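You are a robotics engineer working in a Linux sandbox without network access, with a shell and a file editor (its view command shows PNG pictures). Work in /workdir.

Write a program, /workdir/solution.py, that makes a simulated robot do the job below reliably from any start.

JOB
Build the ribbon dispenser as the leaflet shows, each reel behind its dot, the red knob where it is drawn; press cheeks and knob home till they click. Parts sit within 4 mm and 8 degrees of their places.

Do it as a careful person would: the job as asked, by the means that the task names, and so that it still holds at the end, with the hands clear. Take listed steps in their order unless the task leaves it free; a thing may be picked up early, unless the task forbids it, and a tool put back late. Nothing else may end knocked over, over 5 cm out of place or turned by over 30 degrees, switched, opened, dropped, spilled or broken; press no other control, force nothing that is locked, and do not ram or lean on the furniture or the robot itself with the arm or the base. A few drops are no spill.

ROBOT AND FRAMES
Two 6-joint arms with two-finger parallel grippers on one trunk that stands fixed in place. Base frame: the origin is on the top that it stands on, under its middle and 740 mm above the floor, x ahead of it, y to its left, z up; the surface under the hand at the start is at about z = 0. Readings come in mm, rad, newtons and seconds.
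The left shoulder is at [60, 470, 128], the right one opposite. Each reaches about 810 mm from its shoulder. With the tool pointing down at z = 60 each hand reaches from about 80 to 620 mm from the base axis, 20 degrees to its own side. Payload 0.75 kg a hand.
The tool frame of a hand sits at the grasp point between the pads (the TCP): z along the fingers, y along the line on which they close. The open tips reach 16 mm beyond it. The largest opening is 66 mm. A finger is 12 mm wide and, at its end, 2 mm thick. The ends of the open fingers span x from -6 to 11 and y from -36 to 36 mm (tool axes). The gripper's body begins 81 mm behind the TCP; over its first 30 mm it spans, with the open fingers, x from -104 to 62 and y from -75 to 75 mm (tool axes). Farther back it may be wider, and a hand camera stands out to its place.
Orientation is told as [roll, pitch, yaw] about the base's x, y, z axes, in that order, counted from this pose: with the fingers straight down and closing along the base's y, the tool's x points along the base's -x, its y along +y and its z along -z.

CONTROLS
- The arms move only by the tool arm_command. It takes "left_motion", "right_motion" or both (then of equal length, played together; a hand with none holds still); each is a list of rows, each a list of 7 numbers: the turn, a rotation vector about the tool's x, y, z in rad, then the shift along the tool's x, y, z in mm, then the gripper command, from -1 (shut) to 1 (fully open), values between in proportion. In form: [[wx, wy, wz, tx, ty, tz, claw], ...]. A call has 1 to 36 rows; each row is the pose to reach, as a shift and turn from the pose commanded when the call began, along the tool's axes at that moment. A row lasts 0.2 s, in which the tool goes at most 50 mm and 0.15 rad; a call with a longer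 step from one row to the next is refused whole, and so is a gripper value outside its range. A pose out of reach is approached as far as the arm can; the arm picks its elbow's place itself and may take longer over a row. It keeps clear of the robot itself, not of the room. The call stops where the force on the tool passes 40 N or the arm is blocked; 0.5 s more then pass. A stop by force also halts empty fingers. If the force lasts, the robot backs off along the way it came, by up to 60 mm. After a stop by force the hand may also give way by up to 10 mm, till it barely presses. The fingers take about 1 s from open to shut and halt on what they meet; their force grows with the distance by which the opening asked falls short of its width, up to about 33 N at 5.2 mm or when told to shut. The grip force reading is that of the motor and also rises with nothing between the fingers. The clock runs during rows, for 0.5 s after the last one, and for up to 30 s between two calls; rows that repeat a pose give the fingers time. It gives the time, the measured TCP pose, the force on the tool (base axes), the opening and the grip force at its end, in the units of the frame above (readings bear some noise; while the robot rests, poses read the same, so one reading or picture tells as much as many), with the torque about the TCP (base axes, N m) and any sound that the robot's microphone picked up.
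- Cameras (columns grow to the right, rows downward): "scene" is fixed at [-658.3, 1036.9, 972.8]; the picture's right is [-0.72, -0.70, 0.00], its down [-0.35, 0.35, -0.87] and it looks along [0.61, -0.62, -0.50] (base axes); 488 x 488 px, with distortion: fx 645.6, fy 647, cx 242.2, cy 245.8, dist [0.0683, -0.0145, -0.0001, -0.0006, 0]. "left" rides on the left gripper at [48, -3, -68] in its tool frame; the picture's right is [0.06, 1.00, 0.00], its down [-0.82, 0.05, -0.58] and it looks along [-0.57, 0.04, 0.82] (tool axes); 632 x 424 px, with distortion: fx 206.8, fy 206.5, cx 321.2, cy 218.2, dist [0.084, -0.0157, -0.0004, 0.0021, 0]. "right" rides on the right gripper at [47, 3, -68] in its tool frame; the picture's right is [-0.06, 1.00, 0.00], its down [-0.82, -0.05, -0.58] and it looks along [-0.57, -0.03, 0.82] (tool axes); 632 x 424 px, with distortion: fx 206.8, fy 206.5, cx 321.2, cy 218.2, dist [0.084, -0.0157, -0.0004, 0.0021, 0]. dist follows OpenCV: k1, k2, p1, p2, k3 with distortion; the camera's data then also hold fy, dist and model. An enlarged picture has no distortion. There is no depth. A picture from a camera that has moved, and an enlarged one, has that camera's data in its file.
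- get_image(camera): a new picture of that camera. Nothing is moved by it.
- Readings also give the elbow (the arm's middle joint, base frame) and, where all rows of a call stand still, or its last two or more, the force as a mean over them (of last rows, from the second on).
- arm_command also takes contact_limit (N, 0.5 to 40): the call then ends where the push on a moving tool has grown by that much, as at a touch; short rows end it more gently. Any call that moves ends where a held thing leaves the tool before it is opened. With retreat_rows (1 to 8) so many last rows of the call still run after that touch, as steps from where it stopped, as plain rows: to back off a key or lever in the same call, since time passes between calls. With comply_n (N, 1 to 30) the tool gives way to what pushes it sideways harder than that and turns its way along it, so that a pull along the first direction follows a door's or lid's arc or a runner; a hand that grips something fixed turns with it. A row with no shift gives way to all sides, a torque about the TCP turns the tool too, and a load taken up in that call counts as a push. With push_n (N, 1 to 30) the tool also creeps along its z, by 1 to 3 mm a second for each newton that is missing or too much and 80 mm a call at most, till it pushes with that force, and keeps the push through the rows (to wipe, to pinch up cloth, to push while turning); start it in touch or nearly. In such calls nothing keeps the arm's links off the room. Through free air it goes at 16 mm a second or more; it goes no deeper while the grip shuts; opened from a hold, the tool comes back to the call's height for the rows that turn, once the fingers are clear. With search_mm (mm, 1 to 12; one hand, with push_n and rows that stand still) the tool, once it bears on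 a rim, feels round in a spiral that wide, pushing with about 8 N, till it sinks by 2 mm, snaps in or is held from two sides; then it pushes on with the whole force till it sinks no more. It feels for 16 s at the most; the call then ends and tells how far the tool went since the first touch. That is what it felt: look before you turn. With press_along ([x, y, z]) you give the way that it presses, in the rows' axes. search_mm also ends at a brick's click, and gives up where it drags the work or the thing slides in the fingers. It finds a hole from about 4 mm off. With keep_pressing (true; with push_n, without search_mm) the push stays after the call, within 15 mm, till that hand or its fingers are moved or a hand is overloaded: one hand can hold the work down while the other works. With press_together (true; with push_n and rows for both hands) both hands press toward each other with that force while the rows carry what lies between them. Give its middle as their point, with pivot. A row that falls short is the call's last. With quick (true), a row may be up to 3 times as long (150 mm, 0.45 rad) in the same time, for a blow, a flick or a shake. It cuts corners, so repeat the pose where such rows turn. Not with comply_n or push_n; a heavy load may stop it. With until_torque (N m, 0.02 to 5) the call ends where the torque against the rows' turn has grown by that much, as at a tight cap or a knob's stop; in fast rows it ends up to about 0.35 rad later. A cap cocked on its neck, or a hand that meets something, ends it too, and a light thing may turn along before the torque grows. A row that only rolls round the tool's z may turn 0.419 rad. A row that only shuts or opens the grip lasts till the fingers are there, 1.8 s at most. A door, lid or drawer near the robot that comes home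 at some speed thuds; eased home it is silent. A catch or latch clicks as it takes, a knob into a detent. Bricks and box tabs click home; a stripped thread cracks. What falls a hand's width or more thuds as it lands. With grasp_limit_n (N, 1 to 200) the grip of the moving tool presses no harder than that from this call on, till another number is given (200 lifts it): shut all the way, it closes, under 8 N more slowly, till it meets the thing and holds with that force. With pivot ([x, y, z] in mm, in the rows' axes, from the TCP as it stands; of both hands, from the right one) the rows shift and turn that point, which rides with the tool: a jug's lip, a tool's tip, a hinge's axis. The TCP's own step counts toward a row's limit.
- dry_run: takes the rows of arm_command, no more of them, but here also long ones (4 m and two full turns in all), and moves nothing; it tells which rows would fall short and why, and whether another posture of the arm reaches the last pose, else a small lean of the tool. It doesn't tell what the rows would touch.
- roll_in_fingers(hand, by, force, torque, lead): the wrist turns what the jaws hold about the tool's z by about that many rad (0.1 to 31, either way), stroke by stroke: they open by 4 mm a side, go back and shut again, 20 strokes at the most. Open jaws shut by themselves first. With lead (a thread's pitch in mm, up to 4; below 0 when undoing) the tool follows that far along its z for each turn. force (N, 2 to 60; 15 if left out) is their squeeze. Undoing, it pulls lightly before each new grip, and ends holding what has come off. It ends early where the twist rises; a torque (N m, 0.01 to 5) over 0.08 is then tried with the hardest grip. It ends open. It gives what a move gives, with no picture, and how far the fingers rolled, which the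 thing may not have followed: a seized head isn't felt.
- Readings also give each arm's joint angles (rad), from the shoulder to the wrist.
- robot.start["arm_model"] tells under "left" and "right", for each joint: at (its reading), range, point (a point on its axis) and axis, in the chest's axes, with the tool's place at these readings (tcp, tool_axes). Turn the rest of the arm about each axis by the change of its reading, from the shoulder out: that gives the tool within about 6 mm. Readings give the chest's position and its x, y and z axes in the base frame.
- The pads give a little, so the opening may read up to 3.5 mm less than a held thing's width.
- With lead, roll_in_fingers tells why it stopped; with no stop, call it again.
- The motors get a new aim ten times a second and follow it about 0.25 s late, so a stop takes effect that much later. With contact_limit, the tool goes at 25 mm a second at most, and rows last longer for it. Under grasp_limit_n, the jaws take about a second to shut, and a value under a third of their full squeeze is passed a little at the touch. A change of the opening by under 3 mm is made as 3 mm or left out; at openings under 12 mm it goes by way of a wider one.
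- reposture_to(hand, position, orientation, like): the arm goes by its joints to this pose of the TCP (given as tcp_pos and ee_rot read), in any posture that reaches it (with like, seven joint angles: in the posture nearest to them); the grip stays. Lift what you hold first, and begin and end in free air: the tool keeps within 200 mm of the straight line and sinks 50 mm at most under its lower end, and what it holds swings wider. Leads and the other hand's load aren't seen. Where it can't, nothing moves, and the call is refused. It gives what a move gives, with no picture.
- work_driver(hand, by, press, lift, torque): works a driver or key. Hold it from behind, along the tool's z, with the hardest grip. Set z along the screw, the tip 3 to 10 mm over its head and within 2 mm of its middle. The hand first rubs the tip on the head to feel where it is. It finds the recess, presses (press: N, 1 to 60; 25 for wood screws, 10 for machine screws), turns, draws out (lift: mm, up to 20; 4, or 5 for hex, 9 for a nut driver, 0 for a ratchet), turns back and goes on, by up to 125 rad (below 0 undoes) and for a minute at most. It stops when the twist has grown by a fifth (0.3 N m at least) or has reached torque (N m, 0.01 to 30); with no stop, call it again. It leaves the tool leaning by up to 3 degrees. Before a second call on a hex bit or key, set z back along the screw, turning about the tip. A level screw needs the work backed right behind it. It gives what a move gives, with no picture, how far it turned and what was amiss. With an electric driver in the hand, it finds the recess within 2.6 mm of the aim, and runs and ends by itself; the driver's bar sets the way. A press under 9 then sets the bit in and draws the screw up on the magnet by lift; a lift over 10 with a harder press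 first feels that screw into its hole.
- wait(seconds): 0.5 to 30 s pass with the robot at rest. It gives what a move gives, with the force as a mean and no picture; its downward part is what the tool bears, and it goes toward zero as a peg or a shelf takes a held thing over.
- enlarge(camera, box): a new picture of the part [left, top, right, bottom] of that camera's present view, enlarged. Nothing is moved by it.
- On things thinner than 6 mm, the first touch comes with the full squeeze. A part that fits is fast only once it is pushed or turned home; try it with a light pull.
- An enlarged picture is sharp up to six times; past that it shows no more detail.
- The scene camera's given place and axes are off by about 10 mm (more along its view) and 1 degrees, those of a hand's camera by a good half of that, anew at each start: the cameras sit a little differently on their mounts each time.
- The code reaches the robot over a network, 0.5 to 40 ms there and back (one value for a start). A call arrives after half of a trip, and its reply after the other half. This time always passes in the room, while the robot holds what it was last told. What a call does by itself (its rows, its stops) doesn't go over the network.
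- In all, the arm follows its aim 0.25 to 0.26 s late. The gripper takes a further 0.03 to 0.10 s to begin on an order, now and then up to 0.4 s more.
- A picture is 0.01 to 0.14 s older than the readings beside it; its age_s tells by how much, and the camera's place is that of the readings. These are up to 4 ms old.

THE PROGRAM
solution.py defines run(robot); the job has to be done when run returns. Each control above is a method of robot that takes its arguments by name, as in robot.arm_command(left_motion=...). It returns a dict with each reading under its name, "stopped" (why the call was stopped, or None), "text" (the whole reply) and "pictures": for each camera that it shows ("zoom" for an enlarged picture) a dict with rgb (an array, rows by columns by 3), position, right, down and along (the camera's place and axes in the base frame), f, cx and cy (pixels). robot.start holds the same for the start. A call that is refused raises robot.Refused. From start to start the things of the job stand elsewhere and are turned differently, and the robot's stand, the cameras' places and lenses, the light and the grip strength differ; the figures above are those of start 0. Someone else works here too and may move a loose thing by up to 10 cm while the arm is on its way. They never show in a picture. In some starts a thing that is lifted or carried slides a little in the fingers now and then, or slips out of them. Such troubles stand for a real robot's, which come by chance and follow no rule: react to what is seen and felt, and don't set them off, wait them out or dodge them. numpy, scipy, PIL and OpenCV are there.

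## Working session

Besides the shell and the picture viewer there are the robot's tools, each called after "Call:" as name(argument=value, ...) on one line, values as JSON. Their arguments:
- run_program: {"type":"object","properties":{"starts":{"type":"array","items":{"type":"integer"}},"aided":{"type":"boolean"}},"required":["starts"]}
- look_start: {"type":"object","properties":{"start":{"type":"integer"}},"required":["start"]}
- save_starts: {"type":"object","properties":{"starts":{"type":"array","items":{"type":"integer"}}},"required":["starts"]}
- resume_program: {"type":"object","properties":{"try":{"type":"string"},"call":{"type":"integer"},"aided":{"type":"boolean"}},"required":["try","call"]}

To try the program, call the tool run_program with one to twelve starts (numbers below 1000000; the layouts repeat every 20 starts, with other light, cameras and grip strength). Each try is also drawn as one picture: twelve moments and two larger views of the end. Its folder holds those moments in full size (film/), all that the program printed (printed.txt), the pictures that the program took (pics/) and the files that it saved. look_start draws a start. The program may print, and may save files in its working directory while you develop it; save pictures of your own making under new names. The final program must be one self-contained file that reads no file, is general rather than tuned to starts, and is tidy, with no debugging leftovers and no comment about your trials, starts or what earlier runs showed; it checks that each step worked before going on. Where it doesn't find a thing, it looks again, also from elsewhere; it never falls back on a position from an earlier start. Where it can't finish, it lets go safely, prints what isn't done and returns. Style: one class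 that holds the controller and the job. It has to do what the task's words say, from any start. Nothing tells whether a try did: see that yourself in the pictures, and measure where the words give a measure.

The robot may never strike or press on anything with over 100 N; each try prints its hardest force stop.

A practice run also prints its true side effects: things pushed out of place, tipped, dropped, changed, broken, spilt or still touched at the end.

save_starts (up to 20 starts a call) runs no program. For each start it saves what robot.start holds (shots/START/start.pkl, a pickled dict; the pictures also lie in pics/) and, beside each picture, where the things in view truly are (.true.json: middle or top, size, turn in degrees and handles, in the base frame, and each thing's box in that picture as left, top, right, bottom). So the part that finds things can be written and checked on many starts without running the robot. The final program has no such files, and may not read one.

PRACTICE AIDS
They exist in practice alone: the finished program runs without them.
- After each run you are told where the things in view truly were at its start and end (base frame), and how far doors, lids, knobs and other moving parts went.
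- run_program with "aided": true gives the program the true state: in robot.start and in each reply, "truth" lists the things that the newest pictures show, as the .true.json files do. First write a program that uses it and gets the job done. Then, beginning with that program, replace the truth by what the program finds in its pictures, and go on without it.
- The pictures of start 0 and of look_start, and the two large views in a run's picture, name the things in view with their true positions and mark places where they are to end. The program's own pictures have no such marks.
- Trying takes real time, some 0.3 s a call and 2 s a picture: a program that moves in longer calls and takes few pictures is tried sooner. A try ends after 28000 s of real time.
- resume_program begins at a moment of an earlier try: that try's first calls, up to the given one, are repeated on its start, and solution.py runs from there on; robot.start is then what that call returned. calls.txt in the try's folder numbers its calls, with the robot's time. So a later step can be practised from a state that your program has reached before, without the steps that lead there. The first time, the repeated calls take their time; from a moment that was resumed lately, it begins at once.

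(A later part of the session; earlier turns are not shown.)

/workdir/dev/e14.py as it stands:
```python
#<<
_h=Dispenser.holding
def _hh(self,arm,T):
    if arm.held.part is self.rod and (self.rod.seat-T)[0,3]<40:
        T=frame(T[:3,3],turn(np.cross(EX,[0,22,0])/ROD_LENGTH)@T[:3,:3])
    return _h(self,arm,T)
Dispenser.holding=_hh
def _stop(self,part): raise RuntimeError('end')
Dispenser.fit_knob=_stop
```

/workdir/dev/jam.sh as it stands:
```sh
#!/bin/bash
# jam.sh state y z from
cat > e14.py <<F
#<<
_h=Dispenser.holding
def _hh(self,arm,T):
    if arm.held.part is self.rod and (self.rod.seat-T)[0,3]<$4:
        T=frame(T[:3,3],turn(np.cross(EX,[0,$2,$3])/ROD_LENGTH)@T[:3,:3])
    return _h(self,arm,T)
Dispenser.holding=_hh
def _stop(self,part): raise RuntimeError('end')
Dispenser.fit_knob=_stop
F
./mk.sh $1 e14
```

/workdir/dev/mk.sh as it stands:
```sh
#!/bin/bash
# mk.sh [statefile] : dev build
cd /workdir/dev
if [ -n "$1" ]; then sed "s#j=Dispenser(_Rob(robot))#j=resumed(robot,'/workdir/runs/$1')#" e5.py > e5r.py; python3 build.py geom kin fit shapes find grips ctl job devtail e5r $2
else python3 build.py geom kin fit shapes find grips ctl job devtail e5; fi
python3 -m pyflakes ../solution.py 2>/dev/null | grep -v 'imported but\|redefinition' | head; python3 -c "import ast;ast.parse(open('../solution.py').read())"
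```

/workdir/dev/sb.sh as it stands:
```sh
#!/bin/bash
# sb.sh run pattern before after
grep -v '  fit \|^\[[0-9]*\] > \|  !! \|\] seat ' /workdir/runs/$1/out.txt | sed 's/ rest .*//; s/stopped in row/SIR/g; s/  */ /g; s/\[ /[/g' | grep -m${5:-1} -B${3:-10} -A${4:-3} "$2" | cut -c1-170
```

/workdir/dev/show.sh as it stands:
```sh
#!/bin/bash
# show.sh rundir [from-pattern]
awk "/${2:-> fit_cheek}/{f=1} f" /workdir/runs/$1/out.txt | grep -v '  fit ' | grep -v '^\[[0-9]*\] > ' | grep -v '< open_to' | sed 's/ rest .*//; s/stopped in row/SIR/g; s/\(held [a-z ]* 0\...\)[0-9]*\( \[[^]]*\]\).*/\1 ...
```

```bash
cd /workdir/dev && ./show.sh 036_start63 'rod 44' 150 | grep -v held | grep 'rod\|JAM\|tip\|settle' | head -70; ./jam.sh 029_start63/state0312.pk 22 0 40
```

```text
[384] rod 44 [ 0.11 -1.14 -1.52 -1.52 2.47 0.52] [ 1.2 1.5 -0.5]
[387] rod 36 [-0.53 -0.7 -1.17 -3.95 -0.35 -1.47] [ 0.3 4.9 -1.3]
[388] tip 39 0.64 45 [ 0. 0. -0.]
[390] rod 33 [-0. -0.75 -1.31 -5.63 3.21 -1.71] [0.7 8.8 0.3]
[391] tip 38 0.47 43 [ 0. 0. -0.]
[392] JAM 6.784480690976167 [-0. 0. 0.14 0.31 -1.37 0. ]
[403] < settle left 0.84 [ 0. -0.19 0.13 0.12 0.07 0.79]
[404] rod 40 [-0.13 -1.34 -1.68 -4.04 0.69 -1.21] [ 3.1 1.9 -0.5]
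[405] tip 40 0.91 35 [-0. -3.3 4.93]
[407] rod 37 [-0.04 -1.6 -1.53 -1.89 1.41 -0.83] [ 3.9 2.6 -1.2]
[410] rod 29 [-0.03 -1.36 -1.09 -3.31 3.52 -1.19] [ 3.2 2.6 -1.4]
[411] tip 32 0.89 45 [-0. -3.57 5.34]
[413] rod 27 [-0.06 -1.66 -1.6 0.07 1.32 -0.72] [ 5.7 1. -1. ]
[414] tip 31 0.67 48 [ 0. 0. -0.]
[416] rod 23 [ 0.27 -1.41 -1.55 -3.34 3.78 -0.1 ] [4.9 6.1 0.4]
[417] tip 24 0.74 54 [-0. -4.75 7.22]
[419] rod 20 [ 0.06 -1.55 -1.75 -2.54 1.87 -0.39] [5. 7.8 1.7]
[420] tip 25 0.78 55 [-0. -4.67 7.16]
[421] JAM 6.9061678741242645 [ 0. 0. 0.78 3.43 -1.89 0. ]
[425] tip 35 0.78 41 [ 0. -9.42 -2.95]
[428] tip 35 0.79 38 [-0. -3.41 5.23]
[432] < settle left 3.60 [ 0.16 -0.02 -0.65 -3.38 -0.96 0.28]
[433] rod 31 [-0.28 -1.31 0.47 -1.61 -4.76 -0.56] [-0.5 2. 0.1]
[434] tip 31 0.77 44 [-0. -2.55 3.93]
[436] rod 30 [-0.06 -0.58 0.67 -0.35 -4.89 -0.55] [ 0. 0.5 -0.1]
[437] tip 32 0.73 44 [-0. -2.99 4.62]
[439] rod 29 [ 0.11 -0.15 0.72 1.29 -2.95 0.75] [ 0.2 -0.4 -0.1]
[440] tip 30 0.74 46 [-0. -3.04 4.69]
[442] rod 28 [-0.24 0.82 0.78 0.03 -4.49 1.34] [ 0.3 1.2 -0.4]
[443] tip 28 0.78 46 [-0. -1.95 2.99]
[445] rod 27 [-0.51 1.38 0.98 -0.53 -5.05 -0.36] [-2.5 1.1 0.8]
[446] tip 28 0.77 47 [-0. -1.66 2.55]
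[448] rod 26 [-0.5 1.84 0.65 -1.46 -4.54 0.31] [-2.5 2.7 -1.7]
[449] tip 28 0.78 46 [-0. -1.72 2.64]
[451] rod 25 [-0.12 1.9 0.6 -2.59 -3.75 0.72] [-3.8 5.7 -0.9]
[452] tip 28 0.76 46 [-0. -1.78 2.73]
[454] rod 23 [-0.12 2.26 0.73 -3.98 -1.28 -0.64] [-3.2 7.8 -0.4]
[455] tip 26 0.88 52 [-0. -1.69 2.58]
[457] rod 20 [ 0.14 2.16 0.71 -3.96 -0.02 -0.86] [-1.7 7.1 -1.3]
[458] tip 26 0.86 51 [-0. -1.73 2.62]
[459] JAM 8.138124523079483 [-0. -0. -0.74 3.46 1.83 0. ]
[463] tip 36 0.88 41 [ 0. -4.5 -1.46]
[466] tip 36 0.66 38 [ 0. 0. -0.]
[470] < settle left 1.02 [-0.23 0.08 0.13 0.47 -0.56 0.65]
[471] rod 28 [-0.08 0.88 1.07 -5.48 -0.85 2.54] [-2.5 0.8 -2.8]
[472] tip 28 0.89 44 [ 0. 2.59 -3.79]
[474] rod 26 [-0.18 1.04 1.07 -2.7 -0.21 1.83] [-1.6 0.6 -3.2]
[475] tip 30 0.67 43 [ 0. 0. -0.]
[477] rod 23 [ 0.14 1.18 1.09 -4.18 -0.32 1.93] [-2.8 2. -3.5]
[478] tip 27 0.78 46 [-0. -7.22 10.56]
[480] rod 21 [ 0.36 0.85 1.16 -0.85 -0.53 1.36] [-2.2 1.3 -3.5]
[481] tip 26 0.77 47 [ 0. 0.04 -0.06]
[483] rod 17 [ 0.09 0.78 1.14 -0.21 -0.53 1.36] [-1.3 0.9 -3.5]
[486] rod 9 [-0.12 0.82 1.18 0.71 -0.57 1.43] [-2.3 1.8 -2.9]
[489] rod 0 [-0.23 1.02 1.01 -3.53 -0.19 1.05] [-4.2 7.4 0.2]
[495] seat rod 0.94 0.94 [ 0.01 0.88 -0.03 -0.19 0.63 -0.83]
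```

Call:
resume_program(try="029_start63", call=312)

```text
start 63: the program ran to its end; ended at 1545 s after 588 calls; force stops 0; side effects: ribbon rod is still touched; picture: runs/037_start63/film.png
truly, at the start (base frame, mm): dispenser base middle [235.0, -66.0, 14.0], turned -124.0 degrees; satin reel middle [421.0, -168.0, 36.0], turned -180.0 degrees; satin reel middle [421.0, -56.0, 36.0], turned -180.0 degrees; satin reel middle [421.0, -224.0, 36.0], turned -180.0 degrees; satin reel middle [421.0, -112.0, 36.0], turned -180.0 degrees; dispenser rod middle [382.0, 192.0, 27.0], turned 0.0 degrees; end cheek middle [461.0, 171.0, 39.0], turned -90.0 degrees; end cheek middle [460.0, 96.0, 39.0], turned -90.0 degrees; rod knob middle [463.0, 207.0, 19.0], turned 154.0 degrees; parts board middle [428.0, 191.0, 14.0], turned -90.0 degrees; reel rack middle [420.0, -140.0, 8.0], turned -90.0 degrees; dispenser leaflet middle [631.0, -3.0, 133.0], turned -92.0 degrees; teal t-shirt middle [330.0, 573.0, 36.0], its own corners (two of the hem, then the upper outer ends) [[335.0, 494.0, 5.0], [327.0, 566.0, 5.0], [429.0, 622.0, 5.0], [254.0, 518.0, 5.0]], the middle of its top edge [353.0, 657.0, 9.0], 20% lying open; washing tub middle [340.0, 570.0, 35.0], turned 0.0 degrees
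truly, at the end (base frame, mm): dispenser base middle [280.0, 26.0, 14.0], turned -108.0 degrees; satin reel middle [306.0, 84.0, 50.0], turned 176.0 degrees; satin reel middle [302.0, 41.0, 55.0], turned 168.0 degrees; satin reel middle [296.0, 0.0, 56.0], turned 167.0 degrees; satin reel middle [292.0, -36.0, 56.0], turned 165.0 degrees; dispenser rod middle [306.0, 61.0, 50.0], turned -14.0 degrees; end cheek middle [314.0, 122.0, 39.0], turned -108.0 degrees; end cheek middle [253.0, -72.0, 39.0], turned -108.0 degrees; rod knob middle [466.0, 208.0, 19.0], turned 155.0 degrees; parts board middle [431.0, 192.0, 14.0], turned -89.0 degrees; reel rack middle [420.0, -140.0, 8.0], turned -90.0 degrees; dispenser leaflet middle [631.0, -3.0, 133.0], turned -92.0 degrees; washing tub middle [340.0, 570.0, 35.0], turned 0.0 degrees
Setback: the rod does not go through.
FAILED
```

```bash
cd /workdir/dev && ./show.sh 037_start63 'rod 44' 130 | grep 'JAM' | head -20; ./show.sh 037_start63 'SETBACK' 150 | grep -v 'held\|tip' | head -60
```

```text
[418] JAM 6.129030249857422 [ 0. -0. -0.38 0.87 0.71 0. ]
[444] JAM 8.364134784586156 [0. 0. 0.05 0.96 0.17 0. ]
[470] JAM 7.2799437509636675 [ 0. -0. -0.45 0.48 1.1 0. ]
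[490] JAM 6.8979934604949165 [ 0. -0. -0.03 0.47 -0.69 0. ]
[502] JAM 6.484011025634146 [ 0. -0. -0.44 -1.19 0.55 -0. ]
[528] JAM 6.651188396373016 [-0. -0. 0.08 0.05 -0.03 0. ]
[545] JAM 6.34557289620264 [ 0. -0. 0.04 0.13 -0.22 0. ]
[571] JAM 7.49608847015125 [ 0. 0. 0.03 0.03 -0.09 0. ]
[594] JAM 6.501066972732957 [-0. -0. -0.5 0.32 0.75 0. ]
[610] JAM 7.092993244245918 [ 0. 0. 0.19 0.03 -1.05 -0. ]
[627] JAM 7.2079830510991485 [-0. 0. -0.55 0.19 0.89 0. ]
[641] JAM 6.63630598992907 [ 0. 0. -0.43 -0.33 -0.44 -0. ]
[661] JAM 6.38402964176106 [-0. -0. 0.02 0.02 0.03 0. ]
[774] JAM 8.02552789858919 [ 0. -0. -0.57 2.99 2.48 0. ]
[800] JAM 6.910673463395057 [ 0. 0. -0.58 0.55 0.82 0. ]
[826] JAM 6.4128274323943515 [ 0. -0. -0.45 0.39 0.79 0. ]
[852] JAM 6.620591323795395 [ 0. 0. -0.8 0.41 1.36 0. ]
[869] JAM 6.854483296529423 [ 0. 0. -0.62 -0.2 1.13 0. ]
[883] JAM 6.80735543432948 [ 0. -0. -0.9 -3.26 2.82 -0. ]
[900] JAM 6.532932595939997 [-0. 0. -0.15 -0.08 2.8 0. ]
[661] SETBACK the rod does not go through
[676] < sight_base right False 
[681] < sight_base right True (251.6,20.5,-0.6) z[-0. -0. 1.] yaw -94.9
[683] < sight_base right True (251.6,20.9,0.0) z[-0.01 -0. 1. ] yaw -94.9
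[684] seat pink cheek 0.28 0.95 [ 0.2 -1.21 -1.55 -0.64 0.82 -0.86]
[684] seat purple cheek 0.48 0.8 [-0.65 -0.67 -0.47 -0.03 0.19 -0.8 ]
[684] seat pink reel 0.27 0.91 [ 0.02 -0.75 1.63 2.58 1.03 0.39]
[684] seat yellow reel 0.28 0.93 [ 0.03 -0.88 1.96 1.69 1.19 -0.16]
[684] seat teal reel 0.34 0.91 [ 0.01 -0.21 1.62 1.01 0.95 1.38]
[684] seat purple reel 0.44 0.85 [ 0.01 -0.04 -0.17 1.31 0.21 0.99]
[684] STATE ['rod']
[689] < settle left 1.00 [-0.06 0.16 -0.03 -0.81 -0.46 0.3 ]
[692] plan rod True 1.48 left 22 (322.0,154.0,23.7) z[-0. -0.32 -0.95] yaw 90.0 (264.7,137.2,57.9) z[-0.02 -0.34 -0.94] yaw 85.0
[695] resight 0.91 [-0.07 0. -0.13 0.89 0.3 -2.57]
[695] < resight left rod (322.9,144.3,11.4) z[-0. -1. -0.03] yaw -90.1
[696] < settle left 1.15 [ 0.2 0.1 -0.16 -0.93 0.55 0.27]
[697] resight 0.92 [-0.22 0. 0.01 0.09 -1.13 0.42]
[697] < resight left rod (323.0,143.1,11.8) z[-0. -1. -0.02] yaw -90.1
[699] < settle left 0.36 [ 0.11 -0. 0.01 -0.27 0.15 -0.14]
[704] < sight_base left True (250.7,18.8,-0.4) z[0. 0. 1.] yaw -95.0
[710] < sight_base left True (250.9,18.9,-0.1) z[ 0. -0. 1.] yaw -95.0
[713] < settle left 0.47 [-0.1 -0. 0.01 0.05 0.38 -0.24]
[715] rod 236 [ 0.02 0.07 -0.04 -0.5 0.17 0.54] [ 1.2 0.2 -0.9]
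[718] rod 228 [ 0.02 0.2 -0.13 0.01 0.23 0.72] [-0.2 0.4 0.1]
[721] rod 220 [ 0.19 0.1 -0.17 -1.55 0.38 0.95] [-0.1 1.1 0.2]
[724] rod 204 [-0.22 -0.08 0.06 0.6 -0.79 -0.14] [-0.9 0.3 -0.1]
[727] rod 188 [-0.15 -0.12 0.1 0.34 -0.87 0.33] [-0.7 1. -0.6]
[730] rod 172 [-0.14 -0.03 0.05 0.17 -0.48 0.48] [0. 0.3 0. ]
[733] rod 156 [-0.08 -0.04 0.02 -0.04 -0.57 0.14] [-0.2 0.4 -1. ]
[736] rod 140 [-0.07 -0.15 0.08 0.23 -0.58 0.14] [-0.5 -0.6 -0.4]
[739] rod 124 [ 0.1 0.27 -0.15 -0.69 -0.19 0.5 ] [-0.6 0.2 -0.1]
[742] rod 108 [-0.16 0.02 0. 0.92 -0.22 0.58] [-0.6 -0.6 -0.6]
[745] rod 92 [-0.05 -0.05 -0.18 -0.39 -0.13 0.44] [-0.2 1.1 -0.6]
[748] rod 76 [-0.05 0.04 -0.09 -0.07 0.1 1.03] [-0.8 0.8 0.8]
[751] rod 60 [-0.04 0.17 -0.15 0.14 -0.2 0.36] [-1.4 0.9 -0.7]
[754] rod 44 [-0.09 0.17 0.15 -0.77 -0.32 -0.7 ] [-1.5 0.7 -0.7]
[757] rod 36 [-0.35 -0.07 4.58 1.7 -3.78 -0.44] [-3.2 0.8 -0.6]
[760] rod 28 [-0.36 0.15 4.83 0.66 -4.39 -1.22] [-2.7 1.1 -0.7]
[763] rod 24 [-0.37 0.34 5.06 -0.49 -4.24 -0.17] [-5.9 2.9 -0.4]
[766] rod 20 [-0.11 0.72 4.93 -1.83 -1.43 -1.4 ] [-4.4 5.4 0.6]
[769] rod 18 [-0.06 0.59 5.52 -4.24 0.29 -1.5 ] [-5.4 7.6 0.9]
[772] rod 15 [-0.16 0.41 5.83 -3.81 2.81 -1.27] [-3.6 7.1 -1.1]
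[774] JAM 8.02552789858919 [ 0. -0. -0.57 2.99 2.48 0. ]
[785] < settle left 1.53 [-0.08 -0.07 -0.17 -0.64 -1.28 0.52]
[786] rod 27 [-0.08 -0.48 5.72 -2.85 -0.81 0.84] [-2. -2. -7.]
[789] rod 23 [-0.02 0.03 5.65 -3.78 -1.09 0.62] [-6.4 1.3 -1.4]
[792] rod 21 [-0.01 -0.12 5.87 -3.28 -0.27 0.52] [-5.3 1.6 -1.2]
[795] rod 18 [-0.23 -0.21 5.52 -3.27 1.62 0.15] [-5.1 4.6 0.8]
[798] rod 16 [-0.12 -0.16 5.75 -5.3 1.06 -0.77] [-3.5 7.1 -0.8]
[800] JAM 6.910673463395057 [ 0. 0. -0.58 0.55 0.82 0. ]
[811] < settle left 0.98 [ 0.34 0.13 -0.3 -0.59 0.6 0.05]
[812] rod 27 [-0.16 0.27 5.26 -4.74 0.64 0.79] [-4.5 1.1 -4.2]
[815] rod 24 [-0.14 -0.01 5.15 -4.1 1. 0.4 ] [-5.2 1.9 -0.7]
[818] rod 22 [-0.36 -0.16 5.27 -2.72 0.83 0.02] [-4.9 2.3 -0.5]
[821] rod 19 [ 0.23 0.21 4.83 -3.15 1.52 0.27] [-5.6 4.2 -0.4]
[824] rod 17 [-0.17 0.36 5.12 -4.8 0.98 -0.9 ] [-5.1 7.2 -2. ]
[826] JAM 6.4128274323943515 [ 0. -0. -0.45 0.39 0.79 0. ]
[837] < settle left 2.36 [-0.06 0.04 -0.38 -1.35 -1.9 -0.01]
[838] rod 27 [ 0. 0.22 5.62 -2.48 0.37 0.66] [-1.1 -3.9 -6. ]
[841] rod 23 [-0.13 0.53 5.64 -4.15 -1. 0.67] [-3.4 1.4 -4.7]
```

```bash
cd /workdir/dev && ./mk.sh && cp ../solution.py bak5/solution_038.py && cp ctl.py job.py shapes.py bak5/
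```

```text
(no output)
```

Call:
run_program(starts=[70,71,72,73,74,75,76,77,78,79])

```text
start 70: the program ran to its end; ended at 743 s after 448 calls; force stops 0; side effects: none; picture: runs/038_start70/film.png
truly, at the start (base frame, mm): dispenser base middle [240.0, -81.0, 14.0], turned 102.0 degrees; satin reel middle [421.0, -318.0, 36.0], turned 180.0 degrees; satin reel middle [421.0, -206.0, 36.0], turned 180.0 degrees; satin reel middle [421.0, -374.0, 36.0], turned 180.0 degrees; satin reel middle [421.0, -262.0, 36.0], turned 180.0 degrees; dispenser rod middle [384.0, 41.0, 27.0], turned 0.0 degrees; end cheek middle [463.0, 20.0, 39.0], turned -90.0 degrees; end cheek middle [463.0, -55.0, 39.0], turned -90.0 degrees; rod knob middle [483.0, 167.0, 19.0], turned -48.0 degrees; reel rack middle [420.0, -290.0, 8.0], turned -90.0 degrees; parts board middle [430.0, 40.0, 14.0], turned -90.0 degrees; dispenser leaflet middle [620.0, -256.0, 133.0], turned -92.0 degrees; teal t-shirt middle [331.0, 423.0, 36.0], its own corners (two of the hem, then the upper outer ends) [[335.0, 344.0, 5.0], [327.0, 416.0, 5.0], [429.0, 472.0, 5.0], [254.0, 368.0, 5.0]], the middle of its top edge [354.0, 507.0, 9.0], 20% lying open; washing tub middle [340.0, 420.0, 35.0], turned 0.0 degrees
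truly, at the end (base frame, mm): dispenser base middle [253.0, -93.0, 14.0], turned -92.0 degrees; satin reel middle [259.0, -31.0, 48.0], turned 178.0 degrees; satin reel middle [256.0, -72.0, 48.0], turned 178.0 degrees; satin reel middle [255.0, -114.0, 48.0], turned 178.0 degrees; satin reel middle [255.0, -155.0, 48.0], turned 178.0 degrees; dispenser rod middle [258.0, -88.0, 47.0], turned -2.0 degrees; end cheek middle [259.0, 9.0, 39.0], turned -92.0 degrees; end cheek middle [254.0, -195.0, 39.0], turned -92.0 degrees; rod knob middle [254.0, -210.0, 47.0], turned -2.0 degrees; teal t-shirt middle [331.0, 423.0, 36.0], its own corners (two of the hem, then the upper outer ends) [[335.0, 344.0, 5.0], [327.0, 416.0, 5.0], [429.0, 472.0, 5.0], [254.0, 368.0, 5.0]], the middle of its top edge [354.0, 507.0, 9.0], 20% lying open; washing tub middle [340.0, 420.0, 35.0], turned 0.0 degrees; reel rack middle [420.0, -290.0, 8.0], turned -90.0 degrees; checked napkin middle [309.0, -734.0, 20.0], its own corners [[237.0, -685.0, 1.0], [278.0, -793.0, 1.0], [277.0, -770.0, 38.0], [365.0, -613.0, 3.0]], 22% lying open; dispenser leaflet middle [620.0, -256.0, 133.0], turned -92.0 degrees
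The ribbon dispenser is built.

start 71: the program ran to its end; ended at 868 s after 517 calls; force stops 0; side effects: none; picture: runs/038_start71/film.png
truly, at the start (base frame, mm): dispenser base middle [277.0, -35.0, 14.0], turned -83.0 degrees; satin reel middle [421.0, -168.0, 36.0], turned 180.0 degrees; satin reel middle [421.0, -56.0, 36.0], turned 180.0 degrees; satin reel middle [421.0, -224.0, 36.0], turned 180.0 degrees; satin reel middle [421.0, -112.0, 36.0], turned 180.0 degrees; dispenser rod middle [384.0, 191.0, 27.0], turned 0.0 degrees; end cheek middle [463.0, 170.0, 39.0], turned -90.0 degrees; end cheek middle [463.0, 95.0, 39.0], turned -90.0 degrees; rod knob middle [469.0, 291.0, 19.0], turned -80.0 degrees; parts board middle [430.0, 190.0, 14.0], turned -90.0 degrees; reel rack middle [420.0, -140.0, 8.0], turned -90.0 degrees; dispenser leaflet middle [626.0, 7.0, 133.0], turned -89.0 degrees; teal t-shirt middle [331.0, 573.0, 36.0], its own corners (two of the hem, then the upper outer ends) [[335.0, 494.0, 5.0], [327.0, 566.0, 5.0], [429.0, 622.0, 5.0], [254.0, 518.0, 5.0]], the middle of its top edge [354.0, 657.0, 9.0], 20% lying open; washing tub middle [340.0, 570.0, 35.0], turned 0.0 degrees
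truly, at the end (base frame, mm): dispenser base middle [239.0, 1.0, 14.0], turned -90.0 degrees; satin reel middle [242.0, 64.0, 48.0], turned 0.0 degrees; satin reel middle [242.0, 22.0, 48.0], turned 180.0 degrees; satin reel middle [241.0, -21.0, 48.0], turned 179.0 degrees; satin reel middle [241.0, -62.0, 48.0], turned 180.0 degrees; dispenser rod middle [243.0, 4.0, 47.0], turned 0.0 degrees; end cheek middle [243.0, 103.0, 39.0], turned -90.0 degrees; end cheek middle [241.0, -101.0, 39.0], turned -90.0 degrees; rod knob middle [242.0, -119.0, 47.0], turned 0.0 degrees; washing tub middle [340.0, 570.0, 35.0], turned 0.0 degrees; checked napkin middle [309.0, -584.0, 20.0], its own corners [[237.0, -535.0, 1.0], [278.0, -643.0, 1.0], [277.0, -620.0, 38.0], [365.0, -463.0, 3.0]], 22% lying open; parts board middle [429.0, 191.0, 14.0], turned -90.0 degrees; reel rack middle [420.0, -140.0, 8.0], turned -90.0 degrees
The ribbon dispenser is built.

start 72: the program ran to its end; ended at 842 s after 514 calls; force stops 0; side effects: none; picture: runs/038_start72/film.png
truly, at the start (base frame, mm): dispenser base middle [224.0, 39.0, 14.0], turned -86.0 degrees; satin reel middle [421.0, -218.0, 36.0], turned -180.0 degrees; satin reel middle [421.0, -106.0, 36.0], turned -180.0 degrees; satin reel middle [421.0, -274.0, 36.0], turned -180.0 degrees; satin reel middle [421.0, -162.0, 36.0], turned -180.0 degrees; dispenser rod middle [388.0, 140.0, 27.0], turned 0.0 degrees; end cheek middle [467.0, 119.0, 39.0], turned -90.0 degrees; end cheek middle [468.0, 44.0, 39.0], turned -90.0 degrees; rod knob middle [466.0, 240.0, 19.0], turned -56.0 degrees; reel rack middle [420.0, -190.0, 8.0], turned -90.0 degrees; parts board middle [434.0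, 139.0, 14.0], turned -90.0 degrees; dispenser leaflet middle [630.0, -39.0, 133.0], turned -89.0 degrees; teal t-shirt middle [330.0, 523.0, 36.0], its own corners (two of the hem, then the upper outer ends) [[335.0, 444.0, 5.0], [327.0, 516.0, 5.0], [429.0, 572.0, 5.0], [254.0, 468.0, 5.0]], the middle of its top edge [353.0, 607.0, 9.0], 20% lying open; washing tub middle [340.0, 520.0, 35.0], turned 0.0 degrees
truly, at the end (base frame, mm): dispenser base middle [241.0, -38.0, 14.0], turned -92.0 degrees; satin reel middle [248.0, 26.0, 48.0], turned 178.0 degrees; satin reel middle [245.0, -16.0, 48.0], turned 178.0 degrees; satin reel middle [243.0, -59.0, 48.0], turned 179.0 degrees; satin reel middle [242.0, -102.0, 48.0], turned 178.0 degrees; dispenser rod middle [246.0, -35.0, 47.0], turned -2.0 degrees; end cheek middle [248.0, 64.0, 39.0], turned -92.0 degrees; end cheek middle [242.0, -140.0, 39.0], turned -92.0 degrees; rod knob middle [242.0, -157.0, 47.0], turned -2.0 degrees; teal t-shirt middle [330.0, 523.0, 36.0], its own corners (two of the hem, then the upper outer ends) [[335.0, 444.0, 5.0], [327.0, 516.0, 5.0], [429.0, 572.0, 5.0], [254.0, 468.0, 5.0]], the middle of its top edge [353.0, 607.0, 9.0], 20% lying open; washing tub middle [340.0, 520.0, 35.0], turned 0.0 degrees; checked napkin middle [309.0, -633.0, 20.0], its own corners [[237.0, -584.0, 1.0], [278.0, -693.0, 1.0], [277.0, -669.0, 38.0], [365.0, -513.0, 3.0]], 22% lying open; reel rack middle [420.0, -190.0, 8.0], turned -90.0 degrees; parts board middle [434.0, 140.0, 14.0], turned -89.0 degrees
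Setback: a part has slipped from the fingers.
The ribbon dispenser is built.

start 73: the program ran to its end; ended at 762 s after 460 calls; force stops 0; side effects: none; picture: runs/038_start73/film.png
truly, at the start (base frame, mm): dispenser base middle [253.0, -42.0, 14.0], turned -102.0 degrees; satin reel middle [421.0, -218.0, 36.0], turned -180.0 degrees; satin reel middle [421.0, -106.0, 36.0], turned -180.0 degrees; satin reel middle [421.0, -274.0, 36.0], turned -180.0 degrees; satin reel middle [421.0, -162.0, 36.0], turned -180.0 degrees; dispenser rod middle [384.0, 141.0, 27.0], turned 0.0 degrees; end cheek middle [463.0, 120.0, 39.0], turned -90.0 degrees; end cheek middle [463.0, 45.0, 39.0], turned -90.0 degrees; rod knob middle [461.0, 222.0, 19.0], turned 75.0 degrees; parts board middle [430.0, 140.0, 14.0], turned -90.0 degrees; reel rack middle [420.0, -190.0, 8.0], turned -90.0 degrees; dispenser leaflet middle [623.0, -49.0, 133.0], turned -88.0 degrees
truly, at the end (base frame, mm): dispenser base middle [244.0, -29.0, 14.0], turned -91.0 degrees; satin reel middle [250.0, 35.0, 48.0], turned 179.0 degrees; satin reel middle [247.0, -9.0, 48.0], turned 180.0 degrees; satin reel middle [247.0, -49.0, 48.0], turned 179.0 degrees; satin reel middle [246.0, -92.0, 48.0], turned 179.0 degrees; dispenser rod middle [249.0, -25.0, 47.0], turned -1.0 degrees; end cheek middle [249.0, 73.0, 39.0], turned 89.0 degrees; end cheek middle [247.0, -131.0, 39.0], turned -91.0 degrees; rod knob middle [247.0, -147.0, 47.0], turned 179.0 degrees; teal t-shirt middle [330.0, 523.0, 36.0], its own corners (two of the hem, then the upper outer ends) [[335.0, 444.0, 5.0], [327.0, 516.0, 5.0], [429.0, 572.0, 5.0], [254.0, 468.0, 5.0]], the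 middle of its top edge [353.0, 607.0, 9.0], 20% lying open; washing tub middle [340.0, 520.0, 35.0], turned 0.0 degrees; checked napkin middle [309.0, -633.0, 20.0], its own corners [[237.0, -584.0, 1.0], [278.0, -693.0, 1.0], [277.0, -669.0, 38.0], [365.0, -513.0, 3.0]], 22% lying open; reel rack middle [420.0, -190.0, 8.0], turned -90.0 degrees; parts board middle [429.0, 141.0, 14.0], turned -90.0 degrees
The ribbon dispenser is built.

start 74: the program ran to its end; ended at 691 s after 433 calls; force stops 0; side effects: none; picture: runs/038_start74/film.png
truly, at the start (base frame, mm): dispenser base middle [244.0, -75.0, 14.0], turned -104.0 degrees; satin reel middle [421.0, -318.0, 36.0], turned -180.0 degrees; satin reel middle [421.0, -206.0, 36.0], turned -180.0 degrees; satin reel middle [421.0, -374.0, 36.0], turned -180.0 degrees; satin reel middle [421.0, -262.0, 36.0], turned -180.0 degrees; dispenser rod middle [384.0, 41.0, 27.0], turned 0.0 degrees; end cheek middle [463.0, 20.0, 39.0], turned -90.0 degrees; end cheek middle [463.0, -55.0, 39.0], turned -90.0 degrees; rod knob middle [461.0, 173.0, 19.0], turned -128.0 degrees; reel rack middle [420.0, -290.0, 8.0], turned -90.0 degrees; parts board middle [430.0, 40.0, 14.0], turned -90.0 degrees; dispenser leaflet middle [618.0, -81.0, 133.0], turned -91.0 degrees; teal t-shirt middle [330.0, 423.0, 36.0], its own corners (two of the hem, then the upper outer ends) [[335.0, 344.0, 5.0], [327.0, 416.0, 5.0], [429.0, 472.0, 5.0], [254.0, 368.0, 5.0]], the middle of its top edge [354.0, 507.0, 9.0], 20% lying open; washing tub middle [340.0, 420.0, 35.0], turned 0.0 degrees
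truly, at the end (base frame, mm): dispenser base middle [242.0, -86.0, 14.0], turned -89.0 degrees; satin reel middle [246.0, -22.0, 48.0], turned -179.0 degrees; satin reel middle [245.0, -65.0, 48.0], turned -179.0 degrees; satin reel middle [245.0, -108.0, 48.0], turned -179.0 degrees; satin reel middle [245.0, -149.0, 48.0], turned -179.0 degrees; dispenser rod middle [246.0, -81.0, 47.0], turned 0.0 degrees; end cheek middle [245.0, 16.0, 39.0], turned -90.0 degrees; end cheek middle [247.0, -188.0, 39.0], turned -90.0 degrees; rod knob middle [247.0, -204.0, 47.0], turned 1.0 degrees; teal t-shirt middle [330.0, 423.0, 36.0], its own corners (two of the hem, then the upper outer ends) [[335.0, 344.0, 5.0], [327.0, 416.0, 5.0], [429.0, 472.0, 5.0], [254.0, 368.0, 5.0]], the middle of its top edge [354.0, 507.0, 9.0], 20% lying open; washing tub middle [340.0, 420.0, 35.0], turned 0.0 degrees; reel rack middle [420.0, -290.0, 8.0], turned -90.0 degrees; checked napkin middle [309.0, -733.0, 20.0], its own corners [[237.0, -684.0, 1.0], [278.0, -793.0, 1.0], [277.0, -769.0, 38.0], [365.0, -613.0, 3.0]], 22% lying open
The ribbon dispenser is built.

start 75: the program ran to its end; ended at 776 s after 455 calls; force stops 0; side effects: none; picture: runs/038_start75/film.png
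truly, at the start (base frame, mm): dispenser base middle [229.0, -47.0, 14.0], turned 76.0 degrees; satin reel middle [421.0, -168.0, 36.0], turned -180.0 degrees; satin reel middle [421.0, -56.0, 36.0], turned -180.0 degrees; satin reel middle [421.0, -224.0, 36.0], turned -180.0 degrees; satin reel middle [421.0, -112.0, 36.0], turned -180.0 degrees; dispenser rod middle [384.0, 191.0, 27.0], turned 0.0 degrees; end cheek middle [463.0, 170.0, 39.0], turned -90.0 degrees; end cheek middle [463.0, 95.0, 39.0], turned -90.0 degrees; rod knob middle [465.0, 321.0, 19.0], turned 32.0 degrees; parts board middle [430.0, 190.0, 14.0], turned -90.0 degrees; reel rack middle [420.0, -140.0, 8.0], turned -90.0 degrees; dispenser leaflet middle [623.0, 4.0, 133.0], turned -87.0 degrees; teal t-shirt middle [330.0, 573.0, 36.0], its own corners (two of the hem, then the upper outer ends) [[335.0, 494.0, 5.0], [327.0, 566.0, 5.0], [429.0, 622.0, 5.0], [254.0, 518.0, 5.0]], the middle of its top edge [353.0, 657.0, 9.0], 20% lying open; washing tub middle [340.0, 570.0, 35.0], turned 0.0 degrees
truly, at the end (base frame, mm): dispenser base middle [245.0, 7.0, 14.0], turned -90.0 degrees; satin reel middle [249.0, 71.0, 48.0], turned 0.0 degrees; satin reel middle [250.0, 29.0, 48.0], turned 180.0 degrees; satin reel middle [248.0, -14.0, 48.0], turned 180.0 degrees; satin reel middle [248.0, -55.0, 48.0], turned 180.0 degrees; dispenser rod middle [250.0, 10.0, 47.0], turned 0.0 degrees; end cheek middle [249.0, 109.0, 39.0], turned 90.0 degrees; end cheek middle [249.0, -95.0, 39.0], turned -90.0 degrees; rod knob middle [249.0, -112.0, 47.0], turned 0.0 degrees; teal t-shirt middle [330.0, 573.0, 36.0], its own corners (two of the hem, then the upper outer ends) [[335.0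, 494.0, 5.0], [327.0, 566.0, 5.0], [429.0, 622.0, 5.0], [254.0, 518.0, 5.0]], the middle of its top edge [353.0, 657.0, 9.0], 20% lying open; checked napkin middle [309.0, -583.0, 20.0], its own corners [[237.0, -534.0, 1.0], [278.0, -643.0, 1.0], [277.0, -619.0, 38.0], [365.0, -463.0, 3.0]], 22% lying open; washing tub middle [340.0, 570.0, 35.0], turned 0.0 degrees; parts board middle [429.0, 191.0, 14.0], turned -90.0 degrees; reel rack middle [420.0, -140.0, 8.0], turned -90.0 degrees
The ribbon dispenser is built.

start 76: the program ran to its end; ended at 884 s after 508 calls; force stops 0; side effects: none; picture: runs/038_start76/film.png
truly, at the start (base frame, mm): dispenser base middle [224.0, -20.0, 14.0], turned 79.0 degrees; satin reel middle [421.0, -218.0, 36.0], turned -180.0 degrees; satin reel middle [421.0, -106.0, 36.0], turned -180.0 degrees; satin reel middle [421.0, -274.0, 36.0], turned -180.0 degrees; satin reel middle [421.0, -162.0, 36.0], turned -180.0 degrees; dispenser rod middle [384.0, 141.0, 27.0], turned 0.0 degrees; end cheek middle [463.0, 120.0, 39.0], turned -90.0 degrees; end cheek middle [463.0, 45.0, 39.0], turned -90.0 degrees; rod knob middle [461.0, 248.0, 19.0], turned 102.0 degrees; parts board middle [430.0, 140.0, 14.0], turned -90.0 degrees; reel rack middle [420.0, -190.0, 8.0], turned -90.0 degrees; dispenser leaflet middle [622.0, -45.0, 133.0], turned -93.0 degrees; teal t-shirt middle [330.0, 523.0, 36.0], its own corners (two of the hem, then the upper outer ends) [[335.0, 444.0, 5.0], [327.0, 516.0, 5.0], [429.0, 572.0, 5.0], [254.0, 468.0, 5.0]], the middle of its top edge [353.0, 607.0, 9.0], 20% lying open; washing tub middle [340.0, 520.0, 35.0], turned 0.0 degrees
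truly, at the end (base frame, mm): dispenser base middle [242.0, -19.0, 14.0], turned -92.0 degrees; satin reel middle [247.0, 44.0, 48.0], turned -2.0 degrees; satin reel middle [246.0, 1.0, 48.0], turned 179.0 degrees; satin reel middle [244.0, -41.0, 48.0], turned 178.0 degrees; satin reel middle [242.0, -82.0, 48.0], turned 178.0 degrees; dispenser rod middle [246.0, -16.0, 47.0], turned -2.0 degrees; end cheek middle [248.0, 82.0, 39.0], turned 88.0 degrees; end cheek middle [242.0, -122.0, 39.0], turned -92.0 degrees; rod knob middle [242.0, -138.0, 47.0], turned 178.0 degrees; teal t-shirt middle [330.0, 523.0, 36.0], its own corners (two of the hem, then the upper outer ends) [[335.0, 444.0, 5.0], [327.0, 516.0, 5.0], [429.0, 572.0, 5.0], [254.0, 468.0, 5.0]], the middle of its top edge [353.0, 607.0, 9.0], 20% lying open; washing tub middle [340.0, 520.0, 35.0], turned 0.0 degrees; checked napkin middle [309.0, -633.0, 20.0], its own corners [[237.0, -584.0, 1.0], [278.0, -693.0, 1.0], [277.0, -669.0, 38.0], [365.0, -513.0, 3.0]], 22% lying open; reel rack middle [420.0, -190.0, 8.0], turned -90.0 degrees; parts board middle [429.0, 141.0, 14.0], turned -90.0 degrees
The ribbon dispenser is built.

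start 77: the program ran to its end; ended at 738 s after 448 calls; force stops 0; side effects: none; picture: runs/038_start77/film.png
truly, at the start (base frame, mm): dispenser base middle [285.0, -221.0, 14.0], turned 92.0 degrees; satin reel middle [421.0, -268.0, 36.0], turned 180.0 degrees; satin reel middle [421.0, -156.0, 36.0], turned 180.0 degrees; satin reel middle [421.0, -324.0, 36.0], turned 180.0 degrees; satin reel middle [421.0, -212.0, 36.0], turned 180.0 degrees; dispenser rod middle [384.0, 91.0, 27.0], turned 0.0 degrees; end cheek middle [463.0, 70.0, 39.0], turned -90.0 degrees; end cheek middle [463.0, -5.0, 39.0], turned -90.0 degrees; rod knob middle [463.0, 155.0, 19.0], turned 90.0 degrees; reel rack middle [420.0, -240.0, 8.0], turned -90.0 degrees; parts board middle [430.0, 90.0, 14.0], turned -90.0 degrees; dispenser leaflet middle [620.0, -75.0, 133.0], turned -90.0 degrees; teal t-shirt middle [331.0, 473.0, 36.0], its own corners (two of the hem, then the upper outer ends) [[335.0, 394.0, 5.0], [327.0, 466.0, 5.0], [429.0, 522.0, 5.0], [254.0, 418.0, 5.0]], the middle of its top edge [354.0, 557.0, 9.0], 20% lying open; washing tub middle [340.0, 470.0, 35.0], turned 0.0 degrees
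truly, at the end (base frame, mm): dispenser base middle [245.0, -60.0, 14.0], turned -91.0 degrees; satin reel middle [251.0, 3.0, 48.0], turned 179.0 degrees; satin reel middle [248.0, -40.0, 48.0], turned 179.0 degrees; satin reel middle [248.0, -80.0, 48.0], turned 179.0 degrees; satin reel middle [247.0, -123.0, 48.0], turned 179.0 degrees; dispenser rod middle [250.0, -56.0, 47.0], turned -1.0 degrees; end cheek middle [251.0, 42.0, 39.0], turned -91.0 degrees; end cheek middle [247.0, -162.0, 39.0], turned -91.0 degrees; rod knob middle [247.0, -178.0, 47.0], turned 179.0 degrees; teal t-shirt middle [331.0, 473.0, 36.0], its own corners (two of the hem, then the upper outer ends) [[335.0, 394.0, 5.0], [327.0, 466.0, 5.0], [429.0, 522.0, 5.0], [254.0, 418.0, 5.0]], the middle of its top edge [354.0, 557.0, 9.0], 20% lying open; washing tub middle [340.0, 470.0, 35.0], turned 0.0 degrees; reel rack middle [420.0, -240.0, 8.0], turned -90.0 degrees; checked napkin middle [309.0, -684.0, 20.0], its own corners [[237.0, -635.0, 1.0], [278.0, -743.0, 1.0], [277.0, -720.0, 38.0], [365.0, -563.0, 3.0]], 22% lying open; parts board middle [428.0, 90.0, 14.0], turned -89.0 degrees
The ribbon dispenser is built.

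start 78: the program ran to its end; ended at 816 s after 481 calls; force stops 0; side effects: none; picture: runs/038_start78/film.png
truly, at the start (base frame, mm): dispenser base middle [261.0, -53.0, 14.0], turned 108.0 degrees; satin reel middle [421.0, -168.0, 36.0], turned -180.0 degrees; satin reel middle [421.0, -56.0, 36.0], turned -180.0 degrees; satin reel middle [421.0, -224.0, 36.0], turned -180.0 degrees; satin reel middle [421.0, -112.0, 36.0], turned -180.0 degrees; dispenser rod middle [384.0, 191.0, 27.0], turned 0.0 degrees; end cheek middle [463.0, 170.0, 39.0], turned -90.0 degrees; end cheek middle [463.0, 95.0, 39.0], turned -90.0 degrees; rod knob middle [470.0, 310.0, 19.0], turned 94.0 degrees; reel rack middle [420.0, -140.0, 8.0], turned -90.0 degrees; parts board middle [430.0, 190.0, 14.0], turned -90.0 degrees; dispenser leaflet middle [631.0, -6.0, 133.0], turned -89.0 degrees
truly, at the end (base frame, mm): dispenser base middle [241.0, 1.0, 14.0], turned -87.0 degrees; satin reel middle [241.0, 65.0, 48.0], turned 3.0 degrees; satin reel middle [244.0, 23.0, 48.0], turned -177.0 degrees; satin reel middle [245.0, -20.0, 48.0], turned -177.0 degrees; satin reel middle [247.0, -62.0, 48.0], turned -177.0 degrees; dispenser rod middle [245.0, 6.0, 47.0], turned 3.0 degrees; end cheek middle [239.0, 103.0, 39.0], turned 93.0 degrees; end cheek middle [250.0, -101.0, 39.0], turned -87.0 degrees; rod knob middle [251.0, -117.0, 47.0], turned -177.0 degrees; teal t-shirt middle [330.0, 573.0, 36.0], its own corners (two of the hem, then the upper outer ends) [[335.0, 494.0, 5.0], [327.0, 566.0, 5.0], [429.0, 622.0, 5.0], [254.0, 518.0, 5.0]], the middle of its top edge [353.0, 657.0, 9.0], 20% lying open; washing tub middle [340.0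, 570.0, 35.0], turned 0.0 degrees; checked napkin middle [309.0, -583.0, 20.0], its own corners [[237.0, -534.0, 1.0], [278.0, -643.0, 1.0], [277.0, -619.0, 38.0], [365.0, -463.0, 3.0]], 22% lying open; parts board middle [430.0, 190.0, 14.0], turned -90.0 degrees; reel rack middle [420.0, -140.0, 8.0], turned -90.0 degrees
The ribbon dispenser is built.

start 79: the program ran to its end; ended at 771 s after 467 calls; force stops 0; side effects: none; picture: runs/038_start79/film.png
truly, at the start (base frame, mm): dispenser base middle [235.0, -258.0, 14.0], turned 2.0 degrees; satin reel middle [421.0, -318.0, 36.0], turned -180.0 degrees; satin reel middle [421.0, -206.0, 36.0], turned -180.0 degrees; satin reel middle [421.0, -374.0, 36.0], turned -180.0 degrees; satin reel middle [421.0, -262.0, 36.0], turned -180.0 degrees; dispenser rod middle [374.0, 33.0, 27.0], turned 0.0 degrees; end cheek middle [453.0, 12.0, 39.0], turned -90.0 degrees; end cheek middle [453.0, -63.0, 39.0], turned -90.0 degrees; rod knob middle [471.0, 135.0, 19.0], turned -29.0 degrees; teal t-shirt middle [330.0, 423.0, 36.0], its own corners (two of the hem, then the upper outer ends) [[335.0, 344.0, 5.0], [327.0, 416.0, 5.0], [429.0, 472.0, 5.0], [254.0, 368.0, 5.0]], the middle of its top edge [354.0, 507.0, 9.0], 20% lying open; washing tub middle [340.0, 420.0, 35.0], turned 0.0 degrees; reel rack middle [420.0, -290.0, 8.0], turned -90.0 degrees; dispenser leaflet middle [624.0, -152.0, 133.0], turned -88.0 degrees; parts board middle [420.0, 32.0, 14.0], turned -90.0 degrees
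truly, at the end (base frame, mm): dispenser base middle [233.0, -94.0, 14.0], turned -89.0 degrees; satin reel middle [236.0, -29.0, 48.0], turned -179.0 degrees; satin reel middle [235.0, -73.0, 48.0], turned -179.0 degrees; satin reel middle [236.0, -114.0, 48.0], turned -179.0 degrees; satin reel middle [237.0, -157.0, 48.0], turned -178.0 degrees; dispenser rod middle [237.0, -90.0, 47.0], turned 1.0 degrees; end cheek middle [234.0, 8.0, 39.0], turned -89.0 degrees; end cheek middle [239.0, -195.0, 39.0], turned -89.0 degrees; rod knob middle [240.0, -212.0, 47.0], turned -179.0 degrees; teal t-shirt middle [330.0, 423.0, 36.0], its own corners (two of the hem, then the upper outer ends) [[335.0, 344.0, 5.0], [327.0, 416.0, 5.0], [429.0, 472.0, 5.0], [254.0, 368.0, 5.0]], the middle of its top edge [354.0, 507.0, 9.0], 20% lying open; washing tub middle [340.0, 420.0, 35.0], turned 0.0 degrees; reel rack middle [420.0, -290.0, 8.0], turned -90.0 degrees; checked napkin middle [309.0, -733.0, 20.0], its own corners [[237.0, -684.0, 1.0], [278.0, -793.0, 1.0], [277.0, -769.0, 38.0], [365.0, -613.0, 3.0]], 22% lying open
The ribbon dispenser is built.
```

```bash
cd /workdir/runs && ls 038_start72 | grep -v '^[vf][0-9]\|^state' ; cat > ../dev/audit.sh <<'E'
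#!/bin/bash
cd /workdir/runs
for d in $1_*; do o=$d/out.txt; echo "$d snaps $(grep -c 'heard.*snap' $o) pop $(grep -c 'heard.*pop' $o) thud $(grep -c 'heard.*thud' $o) other $(grep heard $o | grep -vc 'snap\|pop\|thud') jam $(grep -c JAM $o) setb $(grep -c SETBACK $o) tips $(grep '\] tip' $o | sed 's/.*tip \([0-9]*\).* \([-0-9.]*\) *\]/\1:\2/' | paste -sd' ')"; done
E
chmod +x ../dev/audit.sh; ../dev/audit.sh 038; grep -h heard 038_start7[02]/out.txt | cut -c1-260; cd ../dev; ./sb.sh 038_start72 SETBACK 8 25
```

```text
calls.txt
film
film.png
out.txt
pics
play.pkl
printed.txt
solution.py
038_start70 snaps 3 pop 0 thud 0 other 0 jam 0 setb 0 tips 34:1.64 31:0.96 26:0.44 22:-0.18
038_start71 snaps 3 pop 0 thud 0 other 0 jam 0 setb 0 tips 36:-0.06 29:1.82 27:0.58 23:0.64
038_start72 snaps 3 pop 0 thud 0 other 0 jam 0 setb 1 tips 35:0.96 31: 30:-1.39 27:-0.03 22:2.01
038_start73 snaps 3 pop 0 thud 0 other 0 jam 0 setb 0 tips 35:1.54 27:1.36 23:0.39
038_start74 snaps 3 pop 0 thud 0 other 0 jam 0 setb 0 tips 38:1.68 32:1.67 30:0.47 25:0.51
038_start75 snaps 3 pop 0 thud 0 other 0 jam 0 setb 0 tips 36:1.81 32:1.73 32:0.55 28:0.47 22:0.38
038_start76 snaps 3 pop 0 thud 0 other 0 jam 0 setb 0 tips 35:2.29 32:0.44 27: 25:0.68
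038_start77 snaps 3 pop 0 thud 0 other 0 jam 0 setb 0 tips 37:0.79 30:1.36 24:
038_start78 snaps 3 pop 0 thud 0 other 0 jam 0 setb 0 tips 35:-0.25 32:0.25 26:0.77 23:-0.01
038_start79 snaps 3 pop 0 thud 0 other 0 jam 0 setb 0 tips 35:1.62 33:0.84 29:-0.18 24:1.27
[96]    >> arm_command {'push_n': 8, 'press_along': [0.752890128227503, -0.18427565406519383, 0.6318219196390856], 'search_mm': 3} stopped in row 3 (left hand): it sank and bears again, or is held from two sides; the commanded pose is now the measured one the 
[149]    >> arm_command {} None heard: snap
[440]    >> arm_command {} None heard: snap
[124]    >> arm_command {} None heard: snap
[193]    >> arm_command {} None heard: snap
[502]    >> arm_command {} None heard: snap
[130] < resight left purple cheek (467.0,48.4,9.4) z[-0.01 0.01 1. ] yaw -88.8
[133] < settle left 0.98 [0.17 0.17 0.08 -0.27 0.89 -0.12]
[134] resight 0.95 [-0.05 -0.1 -0.71 -0.23 0.2 0.34]
[134] < resight left purple cheek (466.8,48.6,9.7) z[-0.01 0.01 1. ] yaw -89.5
[138] < settle left 1.16 [-0.12 -0.18 0.09 1.11 -0.19 0.19]
[139] < open_to left (0,) -> 49.0 grip 30.1
[141] held purple cheek 0.97 [-0.01 0.6 -0.6 1.43 -0.23 -1.04]
[142] >> arm_command {} SIR 5 (left hand): the held thing left the tool; the commanded pose is now the measured one SIR 5 (left hand): the held thing left the tool; the c
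[142] SETBACK a part has slipped from the fingers
[143] < open_to left (66.0,) -> 66.0 grip 0.1
[146] < sight_base left True (241.1,-35.2,0.4) z[0. -0. 1.] yaw -91.1
[148] < sight_base left True (241.3,-34.9,0.5) z[0. -0. 1.] yaw -91.0
[149] STATE ['purple cheek']
[152] spot purple cheek False 0.95 137 (470.3,49.8,7.4) z[0.01 -0. 1. ] yaw 90.7
[152] plan purple cheek True 0.56 left 50 (470.7,48.7,45.2) z[-0. -0.42 -0.91] yaw 91.0 (243.0,-138.0,46.2) z[-0.01 -0.42 -0.91] yaw 89.0
[155] resight 0.93 [-0.49 -0.88 0.02 -1.73 -0.87 1.91]
[155] < resight left purple cheek (468.6,48.9,9.3) z[-0.01 0.01 1. ] yaw -89.3
[157] < settle left 1.35 [0.14 0.01 0.13 -0.2 0.99 -0.87]
[158] resight 0.96 [0.01 -0.18 -0.39 0.6 0.23 0.56]
[158] < resight left purple cheek (469.2,49.1,9.8) z[-0.01 0.01 1. ] yaw -89.7
[159] < settle left 0.94 [0.03 -0. -0.17 0.27 0.75 0.46]
[160] < open_to left (0,) -> 49.0 grip 30.3
[162] held purple cheek 0.96 [0.08 0.6 -0.67 1.74 -0.24 -1.06]
[164] < sight_base left True (240.8,-35.7,0.4) z[-0.01 -0. 1. ] yaw -90.9
[165] held purple cheek 0.94 [0.24 0.23 -0.04 0.1 -0.05 -0.03]
[167] held purple cheek 0.94 [-0.26 -0.09 -0.14 0.06 0.01 -0.07]
[168] < sight_base left True (240.9,-34.9,0.7) z[-0.01 -0.01 1. ] yaw -90.8
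[174] < settle left 2.14 [-0.07 0.16 -0.1 -0.77 -1.19 -1.59]
[175] >> arm_command {'push_n': 8, 'press_along': [0.6983197316485404, -0.06995982055652174, 0.7123588813919637], 'search_mm': 3} SIR 3 (left hand): it sank and bears aga
[176] held purple cheek 0.94 [-0.36 2.42 -0.03 -0.29 0.13 -2.59]
[177] < sight_base left True (240.8,-34.9,0.4) z[-0.01 -0. 1. ] yaw -90.7
[177] felt [1.87 -1.04 0.02 1.54 0.03 2.19] [0. 1.9 2.4]
[178] < open_to left (66.0,) -> 66.0 grip 0.0
[180] < sight_base left True (241.3,-35.0,0.3) z[-0.01 -0. 1. ] yaw -90.9
```

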